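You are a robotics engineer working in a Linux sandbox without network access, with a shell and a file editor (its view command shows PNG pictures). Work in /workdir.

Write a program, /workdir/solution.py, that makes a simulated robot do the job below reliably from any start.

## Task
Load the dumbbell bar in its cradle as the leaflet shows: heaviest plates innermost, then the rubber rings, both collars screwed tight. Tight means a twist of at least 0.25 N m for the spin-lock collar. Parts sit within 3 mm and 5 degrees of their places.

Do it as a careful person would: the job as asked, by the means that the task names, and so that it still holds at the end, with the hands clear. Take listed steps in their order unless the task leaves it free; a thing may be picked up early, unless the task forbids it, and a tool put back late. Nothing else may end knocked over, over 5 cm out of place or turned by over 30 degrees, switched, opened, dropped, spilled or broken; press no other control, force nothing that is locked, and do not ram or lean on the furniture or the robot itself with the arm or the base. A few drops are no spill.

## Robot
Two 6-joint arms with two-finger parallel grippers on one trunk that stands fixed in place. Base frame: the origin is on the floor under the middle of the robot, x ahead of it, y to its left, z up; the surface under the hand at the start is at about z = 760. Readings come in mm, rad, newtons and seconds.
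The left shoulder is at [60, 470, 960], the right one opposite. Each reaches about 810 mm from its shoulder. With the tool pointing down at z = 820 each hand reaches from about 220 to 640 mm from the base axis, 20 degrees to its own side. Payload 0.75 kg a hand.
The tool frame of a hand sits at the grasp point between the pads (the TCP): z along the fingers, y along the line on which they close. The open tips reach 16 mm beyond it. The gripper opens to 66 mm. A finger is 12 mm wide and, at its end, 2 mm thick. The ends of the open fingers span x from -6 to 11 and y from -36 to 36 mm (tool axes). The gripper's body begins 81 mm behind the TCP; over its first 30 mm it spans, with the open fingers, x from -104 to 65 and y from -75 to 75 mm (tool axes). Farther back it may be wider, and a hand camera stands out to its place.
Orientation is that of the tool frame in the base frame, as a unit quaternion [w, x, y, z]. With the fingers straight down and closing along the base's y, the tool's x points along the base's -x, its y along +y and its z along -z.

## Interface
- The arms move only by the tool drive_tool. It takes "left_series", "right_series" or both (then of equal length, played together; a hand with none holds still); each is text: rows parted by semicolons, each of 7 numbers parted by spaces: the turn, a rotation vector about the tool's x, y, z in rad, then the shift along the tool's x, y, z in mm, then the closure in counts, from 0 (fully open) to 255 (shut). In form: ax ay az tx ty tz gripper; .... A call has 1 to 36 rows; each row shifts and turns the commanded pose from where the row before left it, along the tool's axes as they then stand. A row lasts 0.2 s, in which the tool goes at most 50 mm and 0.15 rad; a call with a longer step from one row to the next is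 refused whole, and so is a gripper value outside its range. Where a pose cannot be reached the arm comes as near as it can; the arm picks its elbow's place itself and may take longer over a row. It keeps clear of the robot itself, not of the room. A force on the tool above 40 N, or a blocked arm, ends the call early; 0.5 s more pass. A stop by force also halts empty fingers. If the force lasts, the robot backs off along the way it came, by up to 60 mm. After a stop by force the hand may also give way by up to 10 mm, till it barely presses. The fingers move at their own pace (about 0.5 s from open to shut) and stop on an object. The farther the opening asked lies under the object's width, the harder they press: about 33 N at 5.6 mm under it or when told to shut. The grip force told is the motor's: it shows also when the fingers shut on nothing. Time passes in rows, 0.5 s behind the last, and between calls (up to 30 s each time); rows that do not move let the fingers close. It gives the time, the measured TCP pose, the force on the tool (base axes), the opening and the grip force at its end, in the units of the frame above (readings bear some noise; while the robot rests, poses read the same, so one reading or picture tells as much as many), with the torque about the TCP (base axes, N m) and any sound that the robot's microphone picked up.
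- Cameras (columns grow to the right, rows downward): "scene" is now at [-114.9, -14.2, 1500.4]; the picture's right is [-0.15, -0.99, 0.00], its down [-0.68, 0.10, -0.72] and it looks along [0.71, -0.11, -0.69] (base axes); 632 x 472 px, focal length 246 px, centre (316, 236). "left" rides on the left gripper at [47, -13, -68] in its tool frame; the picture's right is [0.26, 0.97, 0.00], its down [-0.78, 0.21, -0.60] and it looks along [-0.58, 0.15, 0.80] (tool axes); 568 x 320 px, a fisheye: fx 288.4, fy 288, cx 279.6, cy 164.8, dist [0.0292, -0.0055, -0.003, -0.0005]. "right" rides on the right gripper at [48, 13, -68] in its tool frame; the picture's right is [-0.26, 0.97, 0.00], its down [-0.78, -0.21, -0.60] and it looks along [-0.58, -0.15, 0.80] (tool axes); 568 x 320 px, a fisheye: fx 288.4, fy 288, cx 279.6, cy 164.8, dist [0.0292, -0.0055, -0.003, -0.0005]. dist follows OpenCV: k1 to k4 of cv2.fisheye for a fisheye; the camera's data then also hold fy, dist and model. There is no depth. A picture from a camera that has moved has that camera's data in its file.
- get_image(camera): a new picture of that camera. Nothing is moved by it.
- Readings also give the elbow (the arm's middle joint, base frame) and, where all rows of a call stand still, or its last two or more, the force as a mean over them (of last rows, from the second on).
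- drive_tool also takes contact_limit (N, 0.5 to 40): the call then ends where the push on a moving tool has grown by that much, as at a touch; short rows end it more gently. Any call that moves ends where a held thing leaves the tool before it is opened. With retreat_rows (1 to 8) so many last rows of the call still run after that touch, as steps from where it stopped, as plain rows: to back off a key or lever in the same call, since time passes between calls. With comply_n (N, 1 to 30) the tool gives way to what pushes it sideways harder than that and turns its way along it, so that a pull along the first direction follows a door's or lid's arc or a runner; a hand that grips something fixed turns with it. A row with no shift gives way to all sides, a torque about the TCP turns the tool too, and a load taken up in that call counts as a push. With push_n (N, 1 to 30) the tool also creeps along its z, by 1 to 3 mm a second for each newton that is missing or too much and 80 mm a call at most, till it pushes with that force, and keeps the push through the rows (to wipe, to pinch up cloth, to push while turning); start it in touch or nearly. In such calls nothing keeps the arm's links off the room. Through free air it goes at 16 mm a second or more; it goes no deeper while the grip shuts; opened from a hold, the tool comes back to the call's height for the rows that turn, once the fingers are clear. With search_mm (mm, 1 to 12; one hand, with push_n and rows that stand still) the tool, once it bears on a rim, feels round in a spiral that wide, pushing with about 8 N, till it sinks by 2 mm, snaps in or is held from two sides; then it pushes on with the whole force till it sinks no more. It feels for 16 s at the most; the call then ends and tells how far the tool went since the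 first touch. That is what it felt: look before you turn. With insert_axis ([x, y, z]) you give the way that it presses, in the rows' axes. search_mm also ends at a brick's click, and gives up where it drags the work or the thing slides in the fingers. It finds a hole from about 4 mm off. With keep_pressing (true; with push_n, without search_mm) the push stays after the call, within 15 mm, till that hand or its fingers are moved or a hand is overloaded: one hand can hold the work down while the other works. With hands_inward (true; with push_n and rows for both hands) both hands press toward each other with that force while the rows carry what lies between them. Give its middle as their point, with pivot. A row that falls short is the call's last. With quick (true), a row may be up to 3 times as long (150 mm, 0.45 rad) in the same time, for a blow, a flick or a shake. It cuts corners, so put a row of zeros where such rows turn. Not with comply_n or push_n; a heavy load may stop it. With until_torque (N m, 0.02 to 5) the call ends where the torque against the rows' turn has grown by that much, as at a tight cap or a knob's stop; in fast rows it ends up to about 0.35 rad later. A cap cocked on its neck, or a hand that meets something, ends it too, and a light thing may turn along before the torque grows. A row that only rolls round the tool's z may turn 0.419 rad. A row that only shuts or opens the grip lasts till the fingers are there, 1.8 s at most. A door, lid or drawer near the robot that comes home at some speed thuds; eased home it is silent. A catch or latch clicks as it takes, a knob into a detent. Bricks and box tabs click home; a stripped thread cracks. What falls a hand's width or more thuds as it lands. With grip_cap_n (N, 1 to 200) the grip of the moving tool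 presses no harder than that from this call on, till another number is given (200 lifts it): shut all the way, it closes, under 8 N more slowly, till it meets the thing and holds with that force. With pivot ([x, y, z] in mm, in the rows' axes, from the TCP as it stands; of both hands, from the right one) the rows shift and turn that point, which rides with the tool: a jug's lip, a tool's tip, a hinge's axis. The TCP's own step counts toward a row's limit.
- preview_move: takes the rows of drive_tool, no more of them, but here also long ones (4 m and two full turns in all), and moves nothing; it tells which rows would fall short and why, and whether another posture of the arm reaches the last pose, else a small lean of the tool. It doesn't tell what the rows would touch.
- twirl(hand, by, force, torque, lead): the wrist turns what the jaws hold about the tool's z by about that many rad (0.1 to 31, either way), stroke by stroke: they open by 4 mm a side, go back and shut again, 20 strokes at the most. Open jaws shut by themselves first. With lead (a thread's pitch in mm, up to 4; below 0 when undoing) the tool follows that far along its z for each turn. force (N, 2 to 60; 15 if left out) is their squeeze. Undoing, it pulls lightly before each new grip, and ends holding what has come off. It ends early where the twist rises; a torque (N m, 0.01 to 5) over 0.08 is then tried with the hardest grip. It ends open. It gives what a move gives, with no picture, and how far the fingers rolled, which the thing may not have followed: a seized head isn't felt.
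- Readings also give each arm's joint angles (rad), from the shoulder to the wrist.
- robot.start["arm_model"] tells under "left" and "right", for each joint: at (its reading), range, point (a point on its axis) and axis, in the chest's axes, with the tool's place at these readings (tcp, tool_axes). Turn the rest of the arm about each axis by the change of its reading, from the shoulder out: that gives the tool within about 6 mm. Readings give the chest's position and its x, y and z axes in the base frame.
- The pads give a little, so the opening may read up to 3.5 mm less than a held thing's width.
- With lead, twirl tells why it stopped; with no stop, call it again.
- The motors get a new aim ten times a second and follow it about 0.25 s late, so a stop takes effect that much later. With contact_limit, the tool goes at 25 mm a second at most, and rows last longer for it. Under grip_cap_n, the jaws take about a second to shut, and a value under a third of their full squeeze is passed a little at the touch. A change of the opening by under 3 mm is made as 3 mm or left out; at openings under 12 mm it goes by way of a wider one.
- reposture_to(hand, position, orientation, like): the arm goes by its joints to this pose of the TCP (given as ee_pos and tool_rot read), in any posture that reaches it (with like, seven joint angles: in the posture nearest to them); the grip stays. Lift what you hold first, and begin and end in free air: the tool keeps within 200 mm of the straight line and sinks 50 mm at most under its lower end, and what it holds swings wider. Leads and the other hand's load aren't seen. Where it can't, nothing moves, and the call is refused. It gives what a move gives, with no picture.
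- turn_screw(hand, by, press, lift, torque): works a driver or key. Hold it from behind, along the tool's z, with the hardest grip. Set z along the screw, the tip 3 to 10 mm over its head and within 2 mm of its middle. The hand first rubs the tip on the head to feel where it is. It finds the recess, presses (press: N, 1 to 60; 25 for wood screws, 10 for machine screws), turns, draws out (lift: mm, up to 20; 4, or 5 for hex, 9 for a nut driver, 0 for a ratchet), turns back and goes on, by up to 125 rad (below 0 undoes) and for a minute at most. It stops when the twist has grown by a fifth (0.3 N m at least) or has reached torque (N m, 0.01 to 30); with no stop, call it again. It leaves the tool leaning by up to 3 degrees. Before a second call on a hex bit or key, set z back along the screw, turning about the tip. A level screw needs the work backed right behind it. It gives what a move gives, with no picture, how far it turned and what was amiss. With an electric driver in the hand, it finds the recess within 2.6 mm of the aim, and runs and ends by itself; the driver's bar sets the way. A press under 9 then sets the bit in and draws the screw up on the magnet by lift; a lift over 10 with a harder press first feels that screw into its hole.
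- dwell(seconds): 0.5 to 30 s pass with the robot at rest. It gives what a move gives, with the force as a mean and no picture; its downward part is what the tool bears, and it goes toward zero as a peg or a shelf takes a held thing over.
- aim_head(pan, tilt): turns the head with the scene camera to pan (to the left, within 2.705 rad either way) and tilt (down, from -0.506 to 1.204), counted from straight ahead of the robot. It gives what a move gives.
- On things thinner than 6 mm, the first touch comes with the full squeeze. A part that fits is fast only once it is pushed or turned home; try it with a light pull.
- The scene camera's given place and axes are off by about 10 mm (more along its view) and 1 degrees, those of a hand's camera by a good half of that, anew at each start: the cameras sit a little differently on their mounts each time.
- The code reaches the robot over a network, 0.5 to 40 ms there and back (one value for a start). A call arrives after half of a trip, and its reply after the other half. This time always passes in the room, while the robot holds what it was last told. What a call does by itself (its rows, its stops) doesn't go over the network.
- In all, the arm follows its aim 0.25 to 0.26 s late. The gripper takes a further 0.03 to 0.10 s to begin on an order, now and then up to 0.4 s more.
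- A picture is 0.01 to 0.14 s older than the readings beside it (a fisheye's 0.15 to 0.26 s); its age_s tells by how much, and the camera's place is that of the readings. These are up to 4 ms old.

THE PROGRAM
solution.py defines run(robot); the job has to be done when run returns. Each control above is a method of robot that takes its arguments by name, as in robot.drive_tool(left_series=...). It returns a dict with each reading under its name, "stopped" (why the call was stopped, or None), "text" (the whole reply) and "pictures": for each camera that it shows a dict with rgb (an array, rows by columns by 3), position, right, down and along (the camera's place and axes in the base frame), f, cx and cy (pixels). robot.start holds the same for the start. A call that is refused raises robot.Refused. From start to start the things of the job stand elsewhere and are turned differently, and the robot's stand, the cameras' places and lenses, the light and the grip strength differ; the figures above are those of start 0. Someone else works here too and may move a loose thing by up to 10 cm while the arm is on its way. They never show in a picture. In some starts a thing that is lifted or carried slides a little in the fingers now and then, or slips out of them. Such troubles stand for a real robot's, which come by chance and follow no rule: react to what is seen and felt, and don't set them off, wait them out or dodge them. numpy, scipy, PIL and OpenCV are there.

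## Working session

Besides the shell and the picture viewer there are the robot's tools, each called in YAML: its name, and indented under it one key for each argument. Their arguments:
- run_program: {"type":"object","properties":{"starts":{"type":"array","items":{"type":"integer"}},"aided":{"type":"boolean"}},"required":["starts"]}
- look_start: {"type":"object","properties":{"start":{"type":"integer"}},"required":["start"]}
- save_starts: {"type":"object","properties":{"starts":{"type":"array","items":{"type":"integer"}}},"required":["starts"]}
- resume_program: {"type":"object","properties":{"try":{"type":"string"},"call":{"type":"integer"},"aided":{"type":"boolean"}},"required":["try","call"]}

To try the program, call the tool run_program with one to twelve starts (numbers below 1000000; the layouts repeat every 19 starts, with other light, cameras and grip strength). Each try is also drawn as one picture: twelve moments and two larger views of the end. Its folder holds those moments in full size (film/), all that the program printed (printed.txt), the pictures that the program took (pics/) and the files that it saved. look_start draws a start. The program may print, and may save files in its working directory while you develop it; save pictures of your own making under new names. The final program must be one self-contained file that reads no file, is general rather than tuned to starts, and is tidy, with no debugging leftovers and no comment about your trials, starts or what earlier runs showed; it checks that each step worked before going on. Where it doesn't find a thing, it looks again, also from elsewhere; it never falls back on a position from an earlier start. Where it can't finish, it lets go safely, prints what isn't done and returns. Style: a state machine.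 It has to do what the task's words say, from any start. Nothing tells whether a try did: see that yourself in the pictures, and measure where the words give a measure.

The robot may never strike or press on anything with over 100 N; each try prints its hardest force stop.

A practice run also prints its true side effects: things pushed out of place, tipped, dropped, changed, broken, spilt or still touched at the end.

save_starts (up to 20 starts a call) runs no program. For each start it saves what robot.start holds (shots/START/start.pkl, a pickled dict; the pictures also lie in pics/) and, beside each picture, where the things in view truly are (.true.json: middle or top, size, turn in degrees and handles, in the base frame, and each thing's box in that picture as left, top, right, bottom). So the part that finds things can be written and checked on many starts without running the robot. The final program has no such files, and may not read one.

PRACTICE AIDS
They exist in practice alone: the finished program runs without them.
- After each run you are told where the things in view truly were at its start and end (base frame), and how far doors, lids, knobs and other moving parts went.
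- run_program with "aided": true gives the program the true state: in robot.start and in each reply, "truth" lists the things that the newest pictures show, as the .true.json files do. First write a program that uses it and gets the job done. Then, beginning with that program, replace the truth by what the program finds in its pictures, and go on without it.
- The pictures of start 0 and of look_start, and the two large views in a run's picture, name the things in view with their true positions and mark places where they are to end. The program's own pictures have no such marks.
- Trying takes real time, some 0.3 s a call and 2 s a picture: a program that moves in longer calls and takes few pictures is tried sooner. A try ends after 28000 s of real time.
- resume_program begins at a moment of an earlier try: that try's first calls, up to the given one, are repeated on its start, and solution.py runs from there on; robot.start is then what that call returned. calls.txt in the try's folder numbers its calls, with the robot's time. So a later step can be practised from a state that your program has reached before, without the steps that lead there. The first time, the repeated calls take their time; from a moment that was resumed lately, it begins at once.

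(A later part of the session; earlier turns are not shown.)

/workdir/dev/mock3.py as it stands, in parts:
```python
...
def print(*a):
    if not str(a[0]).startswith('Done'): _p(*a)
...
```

View /workdir/view/rings.png

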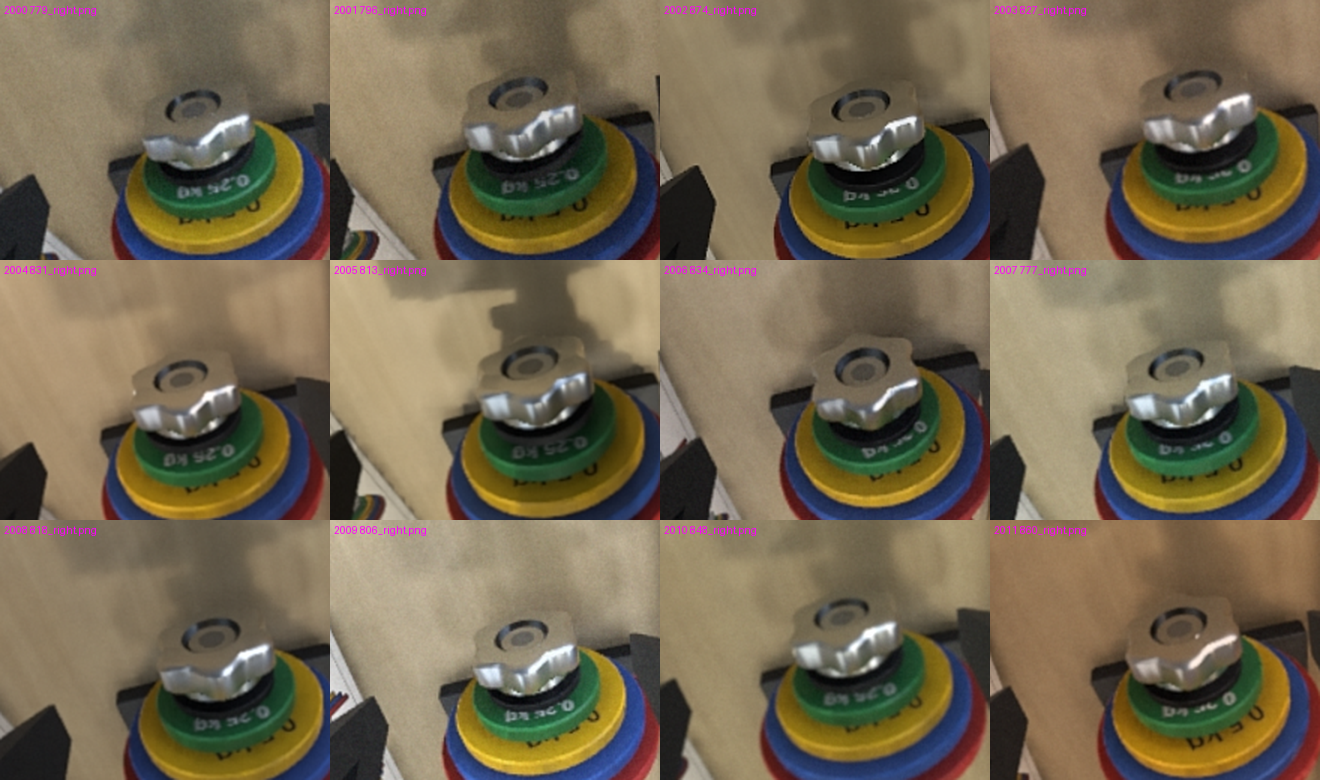

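```bash
cd /workdir && cat dev/zz_dev.py | head -120; tail -40 runs/032_start1003/out.txt | cut -c1-200
```

```text
# ================================================================ dev only
import pickle, io, time, traceback
np.set_printoptions(precision=1, suppress=True, linewidth=220)
_OUT = open('out.txt', 'w')
def log(*a):
    _OUT.write(' '.join(str(x) for x in a) + '\n'); _OUT.flush()
class Tap:
    def __init__(s, robot, n=0):
        s.r = robot; s.start = robot.start; s.Refused = robot.Refused; s.n = n; s.log = []; s.tag = ''
        s.truth = robot.start.get('truth'); s.last = robot.start
    def __getattr__(s, name):
        f = getattr(s.r, name)
        def g(**k):
            s.n += 1
            rep = f(**k)
            if name == 'get_image' and k['camera'] != 'scene': POSES[s.n] = JOB.ends[k['camera'] == 'right'].arm.pose()
            if 'truth' in rep: s.truth = rep['truth']
            if 'left_ee_pos' in rep: s.last = rep
            e = {a: b for a, b in rep.items() if a != 'pictures'}
            if name == 'get_image':
                e['pic'] = {a: b for a, b in rep['pictures'][k['camera']].items() if a != 'rgb'}; e['read'] = {a: b for a, b in s.last.items() if a not in ('pictures', 'truth', 'text')}
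            s.log.append(dict(n=s.n, name=name, args=k, tag=s.tag, rep=e))
            if rep.get('stopped'): log('!! stopped', s.n, rep['stopped'])
            for l in rep.get('text', '').split('\n'):
                if 'sound' in l.lower() or 'heard' in l.lower(): log('!! sound', s.n, l)
            return rep
        return g
def brief(job):
    T = job.cell.robot.truth
    if not T or job.end is None or job.end.tip is None: return ''
    k = job.kind; name = {RING: 'rubber ring', COLLAR: 'spin-lock collar'}.get(k, 'change plate'); p = job.arm.pose()[0]
    c = [t for t in T if t['name'] == name and abs(t['size'][0] - 2 * k.radius) < 2]
    out = ''
    if c:
        t = min(c, key=lambda t: norm(t['centre'] - p)); out += f"| part {[int(v) for v in t['centre']]} y{t['yaw']:.0f} t{t['tilt']}"
    for nm in ('dumbbell bar', 'loading cradle', 'plate holder'):
        c = [t for t in T if t['name'] == nm]
        if c:
            t = min(c, key=lambda t: norm(t['centre'] - p)); out += f" {nm.split()[1]} {[int(v) for v in t['centre']]} y{t['yaw']:.0f} t{t['tilt']}"
    return out
DEBUG = None
POSES = {}
FITS = []
_fo = fit_outlines
def fit_outlines(view, build, spread):
    f = _fo(view, build, spread); FITS.append(f); return f
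def sup(f): return f'{f.support():.2f}/{len(f.hits)} ' + ' '.join(f'{l[:3]}{f.support(l):.2f}' for l in sorted(set(f.looks)))
def tpart(kind, p):
    T = JOB.cell.robot.truth or []; name = {RING: 'rubber ring', COLLAR: 'spin-lock collar'}.get(kind, 'change plate')
    c = [np.array(t['centre']) for t in T if t['name'] == name and abs(t['size'][0] - 2 * kind.radius) < 2]
    return min(c, key=lambda c: norm(c - p)) if c else np.full(3, np.nan)
def tbar(end):
    b = [t for t in JOB.cell.robot.truth or [] if t['name'] == 'dumbbell bar']
    if not b: return np.full(3, np.nan), np.full(3, np.nan)
    a = np.radians(b[0]['yaw']); u = np.array([np.cos(a), np.sin(a), 0]); u *= np.sign(u[1]) * end.side
    return np.array(b[0]['centre']), u
VIS = []
def _light(x):
    import copy
    if isinstance(x, End): return ('End', {k: copy.deepcopy({kk.look: (_light(vv)) for kk, vv in v.items()} if isinstance(v, dict) else _light(v)) for k, v in [*vars(x).items(), ('outward', x.outward)] if k not in ('arm', 'alignment')})
    if isinstance(x, Kind): return ("Kind", x.look)
    if isinstance(x, Part): return ('Part', x.kind.look, x.centre.copy(), x.normal.copy())
    if isinstance(x, Fit): return ('Fit', x.values, x.support(), {l: x.support(l) for l in set(x.looks)})
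    return None if isinstance(x, (Eyes, View)) else x
def wrap(cls, name, after, static=False):
    f = getattr(cls, name)
    def g(*a, **k):
        FITS.clear(); r = None; t = time.process_time()
        rec = None
        if cls is Eyes and name in ('find', 'refine', 'fit_held', 'fit_bar'):
            rec = dict(name=name, args=[_light(x) for x in a], kw=k, tag=JOB.cell.robot.tag); VIS.append(rec)
        try: r = f(*a, **k); return r
        finally:
            if rec: rec.update(n=JOB.cell.robot.n, out=_light(r), after=[_light(x) for x in a], cpu=time.process_time() - t)
            try: after(r, *a)
            except Exception: log(traceback.format_exc())
    setattr(cls, name, staticmethod(g) if static else g)
def _part(nm): return lambda r, s, end, part, *a: log(f'   {nm} #{JOB.cell.robot.n}', 'NONE' if r is None else f'moved {r.centre - part.centre} err {r.centre - tpart(r.kind, r.centre)} n {r.normal * 57}', '|', ' ; '.join(sup(f) for f in FITS))
wrap(Eyes, 'seek', lambda r, s, end, kind: log(f'   seek #{JOB.cell.robot.n}', 'NONE' if r is None else f'{r.centre} err {r.centre - tpart(r.kind, r.centre)} n {r.normal * 57}', '|', len(FITS), [round(f.support(kind.look), 2) for f in FITS[-4:]]))
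wrap(Eyes, 'find', _part('find')); wrap(Eyes, 'refine', _part('refine'))
wrap(Eyes, 'fit_held', lambda r, view, held: log(f'   held #{JOB.cell.robot.n} w={JOB.arm.width}', 'NONE' if r is None else f'{r.centre} n {(r.normal - held.normal) * 57} err {view.tcp + view.tool @ r.centre - tpart(r.kind, view.tcp)}', '|', ' ; '.join(sup(f) for f in FITS)), True)
def _bar(r, view, end, *a):
    B, u = tbar(end); f = FITS[-1]
    log(f'   bar #{JOB.cell.robot.n} {"NONE " if r is None else ""}moved {f.values[:3]} err {end.tip - B - u * BAR_HALF} ax {end.outward * 57} dq {(end.arm.nominal.zero - end.arm.chain.zero) * 57} slack', np.array([d - k.home for k, d in end.loaded.items()]), 'true', np.array([(tpart(k, end.point(d)) - B) @ u - k.home for k, d in end.loaded.items()]), '|', sup(f))
wrap(Eyes, 'fit_bar', _bar, True)
wrap(Eyes, 'survey', lambda r, s, ends: log('   survey', [(e.tip, e.outward * 57, {k.look: p.centre for k, p in e.waiting.items()}) for e in ends if e.tip is not None]))
wrap(Eyes, 'calibrate', lambda r, s, arm: log('   calib', [(f.values[:3], sup(f)) for f in [max(FITS[i:i + 7], key=lambda f: f.merit) for i in range(0, len(FITS), 7)]]))
wrap(Arm, 'press', lambda r, s, place, tool, spot, force: log(f'      press #{JOB.cell.robot.n} f={norm(force):.1f} d={JOB.end.distance(s.pose(spot)[0]):.1f} miss={s.pose(spot)[0] - place}', brief(JOB)))
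wrap(Arm, 'roll', lambda r, s, q, angle, force: (r is None or r > 0.17 or angle > 2.09) and log(f'      roll #{JOB.cell.robot.n} {angle * 57.3:.0f} w={s.width} twist={r if r is None else round(r, 2)} lag={(s.aim - s.q)[5] * 1000:.0f} F={s.reading("ft_force")}', brief(JOB)))
class _P(pickle.Pickler):
    def persistent_id(s, o):
        if isinstance(o, type) and globals().get(o.__name__) is o: return ('cls', o.__name__)
        if isinstance(o, Tap): return ('tap',)
        if isinstance(o, Kind): return ('kind', ORDER.index(o))
def _dump(o):
    b = io.BytesIO(); _P(b).dump(o); return b.getvalue()
def _load(b, tap):
    class U(pickle.Unpickler):
        def persistent_load(s, i): return globals()[i[1]] if i[0] == 'cls' else tap if i[0] == 'tap' else ORDER[i[1]]
    return U(io.BytesIO(b)).load()
RESUME = None
def run(robot):
    global JOB
    tap = Tap(robot); snaps = {}; t0 = time.time()
    if RESUME:
        tap.n = RESUME[1]
        job = _load(pickle.load(open(f'/workdir/runs/{RESUME[0]}/snaps.pkl', 'rb'))[RESUME[1]], tap)
        if 'left_ee_pos' in robot.start: job.cell.reply = robot.start
        tap.last = job.cell.reply
        if len(RESUME) > 2: job.state = RESUME[2]
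    else: job = Job(tap)
    JOB = job
    try:
        while job.state:
            job.cell.reply = {k: v for k, v in job.cell.reply.items() if k != 'pictures'}
            snaps.setdefault(tap.n, _dump(job))
            log(f'== call {tap.n} t={job.cell.reply["time_s"]:.0f} real={time.time() - t0:.0f} {job.state}', job.end and job.end.arm.name, job.kind and job.kind.name)
            tap.tag = f'{job.state} {job.kind.name}'; job.state = job.advance()
            if job.state in ('recover', 'give_up'): log('!! TROUBLE', job.trouble, brief(job))
      roll #1070 120 w=48.8 twist=0.05 lag=1 F=[4.9, -1.7, -0.2] 
   bar #1076 moved [-0.2  0.6  0.8] err [nan nan nan] ax [ -0.3 -57.    0. ] dq [-0.  -0.1 -0.   1.4  0.7 -1.8] slack [ 0.3  0.3  0.8  0.3 -0.8 -0.1] true [nan nan nan nan nan nan] | 0.63/605 bla0.11 
      roll #1079 20 w=48.8 twist=0.25 lag=17 F=[-3.3, -3.7, -0.8] 
      roll #1080 26 w=48.8 twist=0.41 lag=29 F=[-4.6, -3.3, -0.1] 
      roll #1081 31 w=48.8 twist=0.6 lag=53 F=[-3.7, -3.9, -1.6] 
      roll #1088 6 w=48.8 twist=0.61 lag=55 F=[5.0, -0.8, -0.3] 
   bar #1091 moved [0.1 0.3 0.8] err [nan nan nan] ax [ -0.4 -57.    0. ] dq [-0.  -0.1 -0.   1.4  0.7 -1.8] slack [ 0.1  0.7  1.  -0.3 -0.2  0.3] true [nan nan nan nan nan nan] | 0.68/600 bla0.58 blu
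== call 1091 t=1419 real=3002 leave_collar right collar
== call 1094 t=1425 real=3006 step_done right collar
== call 1095 t=1429 real=3009 sight_bar left collar
   bar #1097 moved [ 2.1 -1.2  0.4] err [nan nan nan] ax [ 0.4 57.   0. ] dq [ 0.5 -0.1  0.3 -0.2 -1.9 -3.5] slack [1.4 3.4 4.1 3.8 6.1 7.5] true [nan nan nan nan nan nan] | 0.86/634 bla0.82 blu0.94 c
== call 1097 t=1433 real=3014 take_collar left collar
   bar #1100 moved [0.6 0.8 0.5] err [nan nan nan] ax [ 0.5 57.   0. ] dq [ 0.5 -0.1  0.3 -0.2 -1.9 -3.5] slack [-2.2  2.7  4.   3.7  5.6  6.7] true [nan nan nan nan nan nan] | 0.96/464 blu0.97 chr0.7
   bar #1102 moved [ 0.6  2.  -1. ] err [nan nan nan] ax [ 0.7 57.   0. ] dq [ 0.5 -0.1  0.3 -0.2 -1.9 -3.6] slack [-2.4  0.5  2.7  1.5  3.9  5.7] true [nan nan nan nan nan nan] | 0.89/471 bla0.27 blu
   bar #1104 moved [-0.2  0.2 -0.9] err [nan nan nan] ax [ 0.7 57.   0. ] dq [ 0.4 -0.1  0.4 -0.2 -1.9 -3.6] slack [-2.   0.9  2.5  1.2  3.6  5.2] true [nan nan nan nan nan nan] | 0.88/518 bla0.35 blu
== call 1104 t=1442 real=3026 screw left collar
   bar #1109 moved [-0.3 -1.3  1.2] err [nan nan nan] ax [ 0.8 57.   0. ] dq [ 0.4 -0.1  0.4 -0.2 -1.9 -3.6] slack [-1.2  2.2  3.7  3.5  5.6  6.3] true [nan nan nan nan nan nan] | 0.95/508 bla0.81 blu
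      roll #1117 120 w=46.5 twist=0.05 lag=-13 F=[-7.9, 5.2, 4.3] 
      roll #1127 120 w=46.5 twist=0.06 lag=-13 F=[-9.0, 5.4, 3.4] 
      roll #1139 120 w=46.7 twist=0.05 lag=-15 F=[-2.3, 4.0, 3.3] 
   bar #1144 moved [-0.1 -0.6 -0.1] err [nan nan nan] ax [ 0.8 57.   0. ] dq [ 0.4 -0.1  0.4 -0.2 -1.9 -3.6] slack [-0.7  2.2  3.8  4.1  4.6  4.9] true [nan nan nan nan nan nan] | 0.92/511 bla0.79 blu
      roll #1156 120 w=46.5 twist=0.11 lag=-13 F=[-5.6, 4.7, 3.5] 
      roll #1170 120 w=46.5 twist=0.1 lag=-16 F=[-5.3, 5.9, 3.6] 
      roll #1184 120 w=46.7 twist=0.09 lag=-13 F=[-2.3, 1.9, -0.1] 
   bar #1192 moved [ 0.  -0.8  0.2] err [nan nan nan] ax [ 0.9 57.   0. ] dq [ 0.4 -0.1  0.4 -0.2 -2.  -3.6] slack [-0.3  2.8  4.2  4.3  3.5  3.8] true [nan nan nan nan nan nan] | 0.88/512 bla0.79 blu
      roll #1200 120 w=46.7 twist=0.08 lag=-15 F=[-4.0, 3.7, 2.2] 
      roll #1201 123 w=46.7 twist=0.05 lag=-12 F=[-4.2, 4.1, 2.2] 
      roll #1212 120 w=46.5 twist=0.09 lag=-7 F=[-2.6, 5.4, 1.4] 
      roll #1222 120 w=46.5 twist=0.1 lag=-7 F=[-3.2, 4.7, 4.1] 
   bar #1230 moved [ 0.3  0.  -0.1] err [nan nan nan] ax [ 0.9 57.   0. ] dq [ 0.4 -0.1  0.4 -0.2 -2.  -3.6] slack [-0.3  1.8  2.5  2.9  1.9  1.8] true [nan nan nan nan nan nan] | 0.90/468 bla0.75 blu
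      roll #1238 120 w=46.5 twist=0.07 lag=-7 F=[-0.7, 4.6, 3.2] 
      roll #1252 120 w=46.7 twist=0.06 lag=-5 F=[2.7, 2.6, -0.9] 
      roll #1263 120 w=46.5 twist=0.15 lag=-15 F=[-4.7, 6.4, 4.2] 
   bar #1268 moved [-0.5 -0.1  0. ] err [nan nan nan] ax [ 0.9 57.   0. ] dq [ 0.4 -0.1  0.4 -0.2 -2.  -3.6] slack [-0.8  0.4  0.8  1.1  0.4  0. ] true [nan nan nan nan nan nan] | 0.92/473 bla0.75 blu
      roll #1272 20 w=46.7 twist=0.59 lag=-57 F=[1.8, 2.7, -1.4] 
      roll #1279 6 w=48.1 twist=0.54 lag=-57 F=[4.0, 1.8, -0.3] 
   bar #1282 moved [-0.5 -0.1 -0.1] err [nan nan nan] ax [ 0.9 57.   0. ] dq [ 0.4 -0.1  0.4 -0.2 -2.  -3.6] slack [-0.7  0.5  0.9  1.2  0.4 -0. ] true [nan nan nan nan nan nan] | 0.92/479 bla0.82 blu
== call 1282 t=1685 real=4080 leave_collar left collar
== call 1285 t=1693 real=4087 step_done left collar
== end call 1286 real=4091
```

```bash
cd /workdir && python3 - <<'EOF'
import re
for s in range(1000,1012):
    L=open(f'runs/032_start{s}/out.txt').read().split('\n')
    out=[]
    for i,l in enumerate(L):
        if 'leave_collar' in l:
            r=[re.search(r'roll #(\d+) (\d+) w=\S+ twist=(\S+) lag=(\S+)',x) for x in L[max(0,i-8):i]]
            r=[m for m in r if m]
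            if r and float(r[-1][3])>0.4: out.append(l.split()[-2]+': '+' '.join(f'{m[2]}deg={m[3]}' for m in r[-3:]))
    print(s,' | '.join(out))
EOF
```

```text
1000 right: 120deg=0.08 20deg=0.53 6deg=0.61 | left: 120deg=0.16 20deg=0.52 6deg=0.58
1001 right: 120deg=0.13 20deg=0.56 6deg=0.58 | left: 120deg=0.09 40deg=0.63 6deg=0.66
1002 right: 120deg=0.07 20deg=0.56 6deg=0.56 | left: 20deg=0.19 40deg=0.67 6deg=0.64
1003 right: 26deg=0.41 31deg=0.6 6deg=0.61 | left: 120deg=0.15 20deg=0.59 6deg=0.54
1004 right: 120deg=-0.03 20deg=0.6 6deg=0.67 | left: 120deg=0.14 20deg=0.73 6deg=0.78
1005 right: 120deg=0.08 20deg=0.5 6deg=0.55 | left: 123deg=0.08 40deg=0.54 6deg=0.56
1006 right: 120deg=0.15 20deg=0.62 6deg=0.62 | left: 26deg=0.34 31deg=0.47 6deg=0.53
1007 right: 120deg=0.13 20deg=0.73 6deg=0.51 | left: 120deg=0.09 100deg=0.73 6deg=0.59
1008 right: 20deg=0.58 6deg=0.4 11deg=0.7 | left: 123deg=0.16 20deg=1.01 11deg=0.95
1009 right: 120deg=0.11 20deg=0.59 6deg=0.61 | left: 66deg=0.44 71deg=0.61 6deg=0.64
1010 right: 120deg=0.07 40deg=0.65 6deg=0.69 | left: 40deg=0.45 6deg=0.37 11deg=0.63
1011 right: 120deg=0.08 20deg=0.67 6deg=0.7 | left: 120deg=0.15 20deg=0.66 6deg=0.69
```

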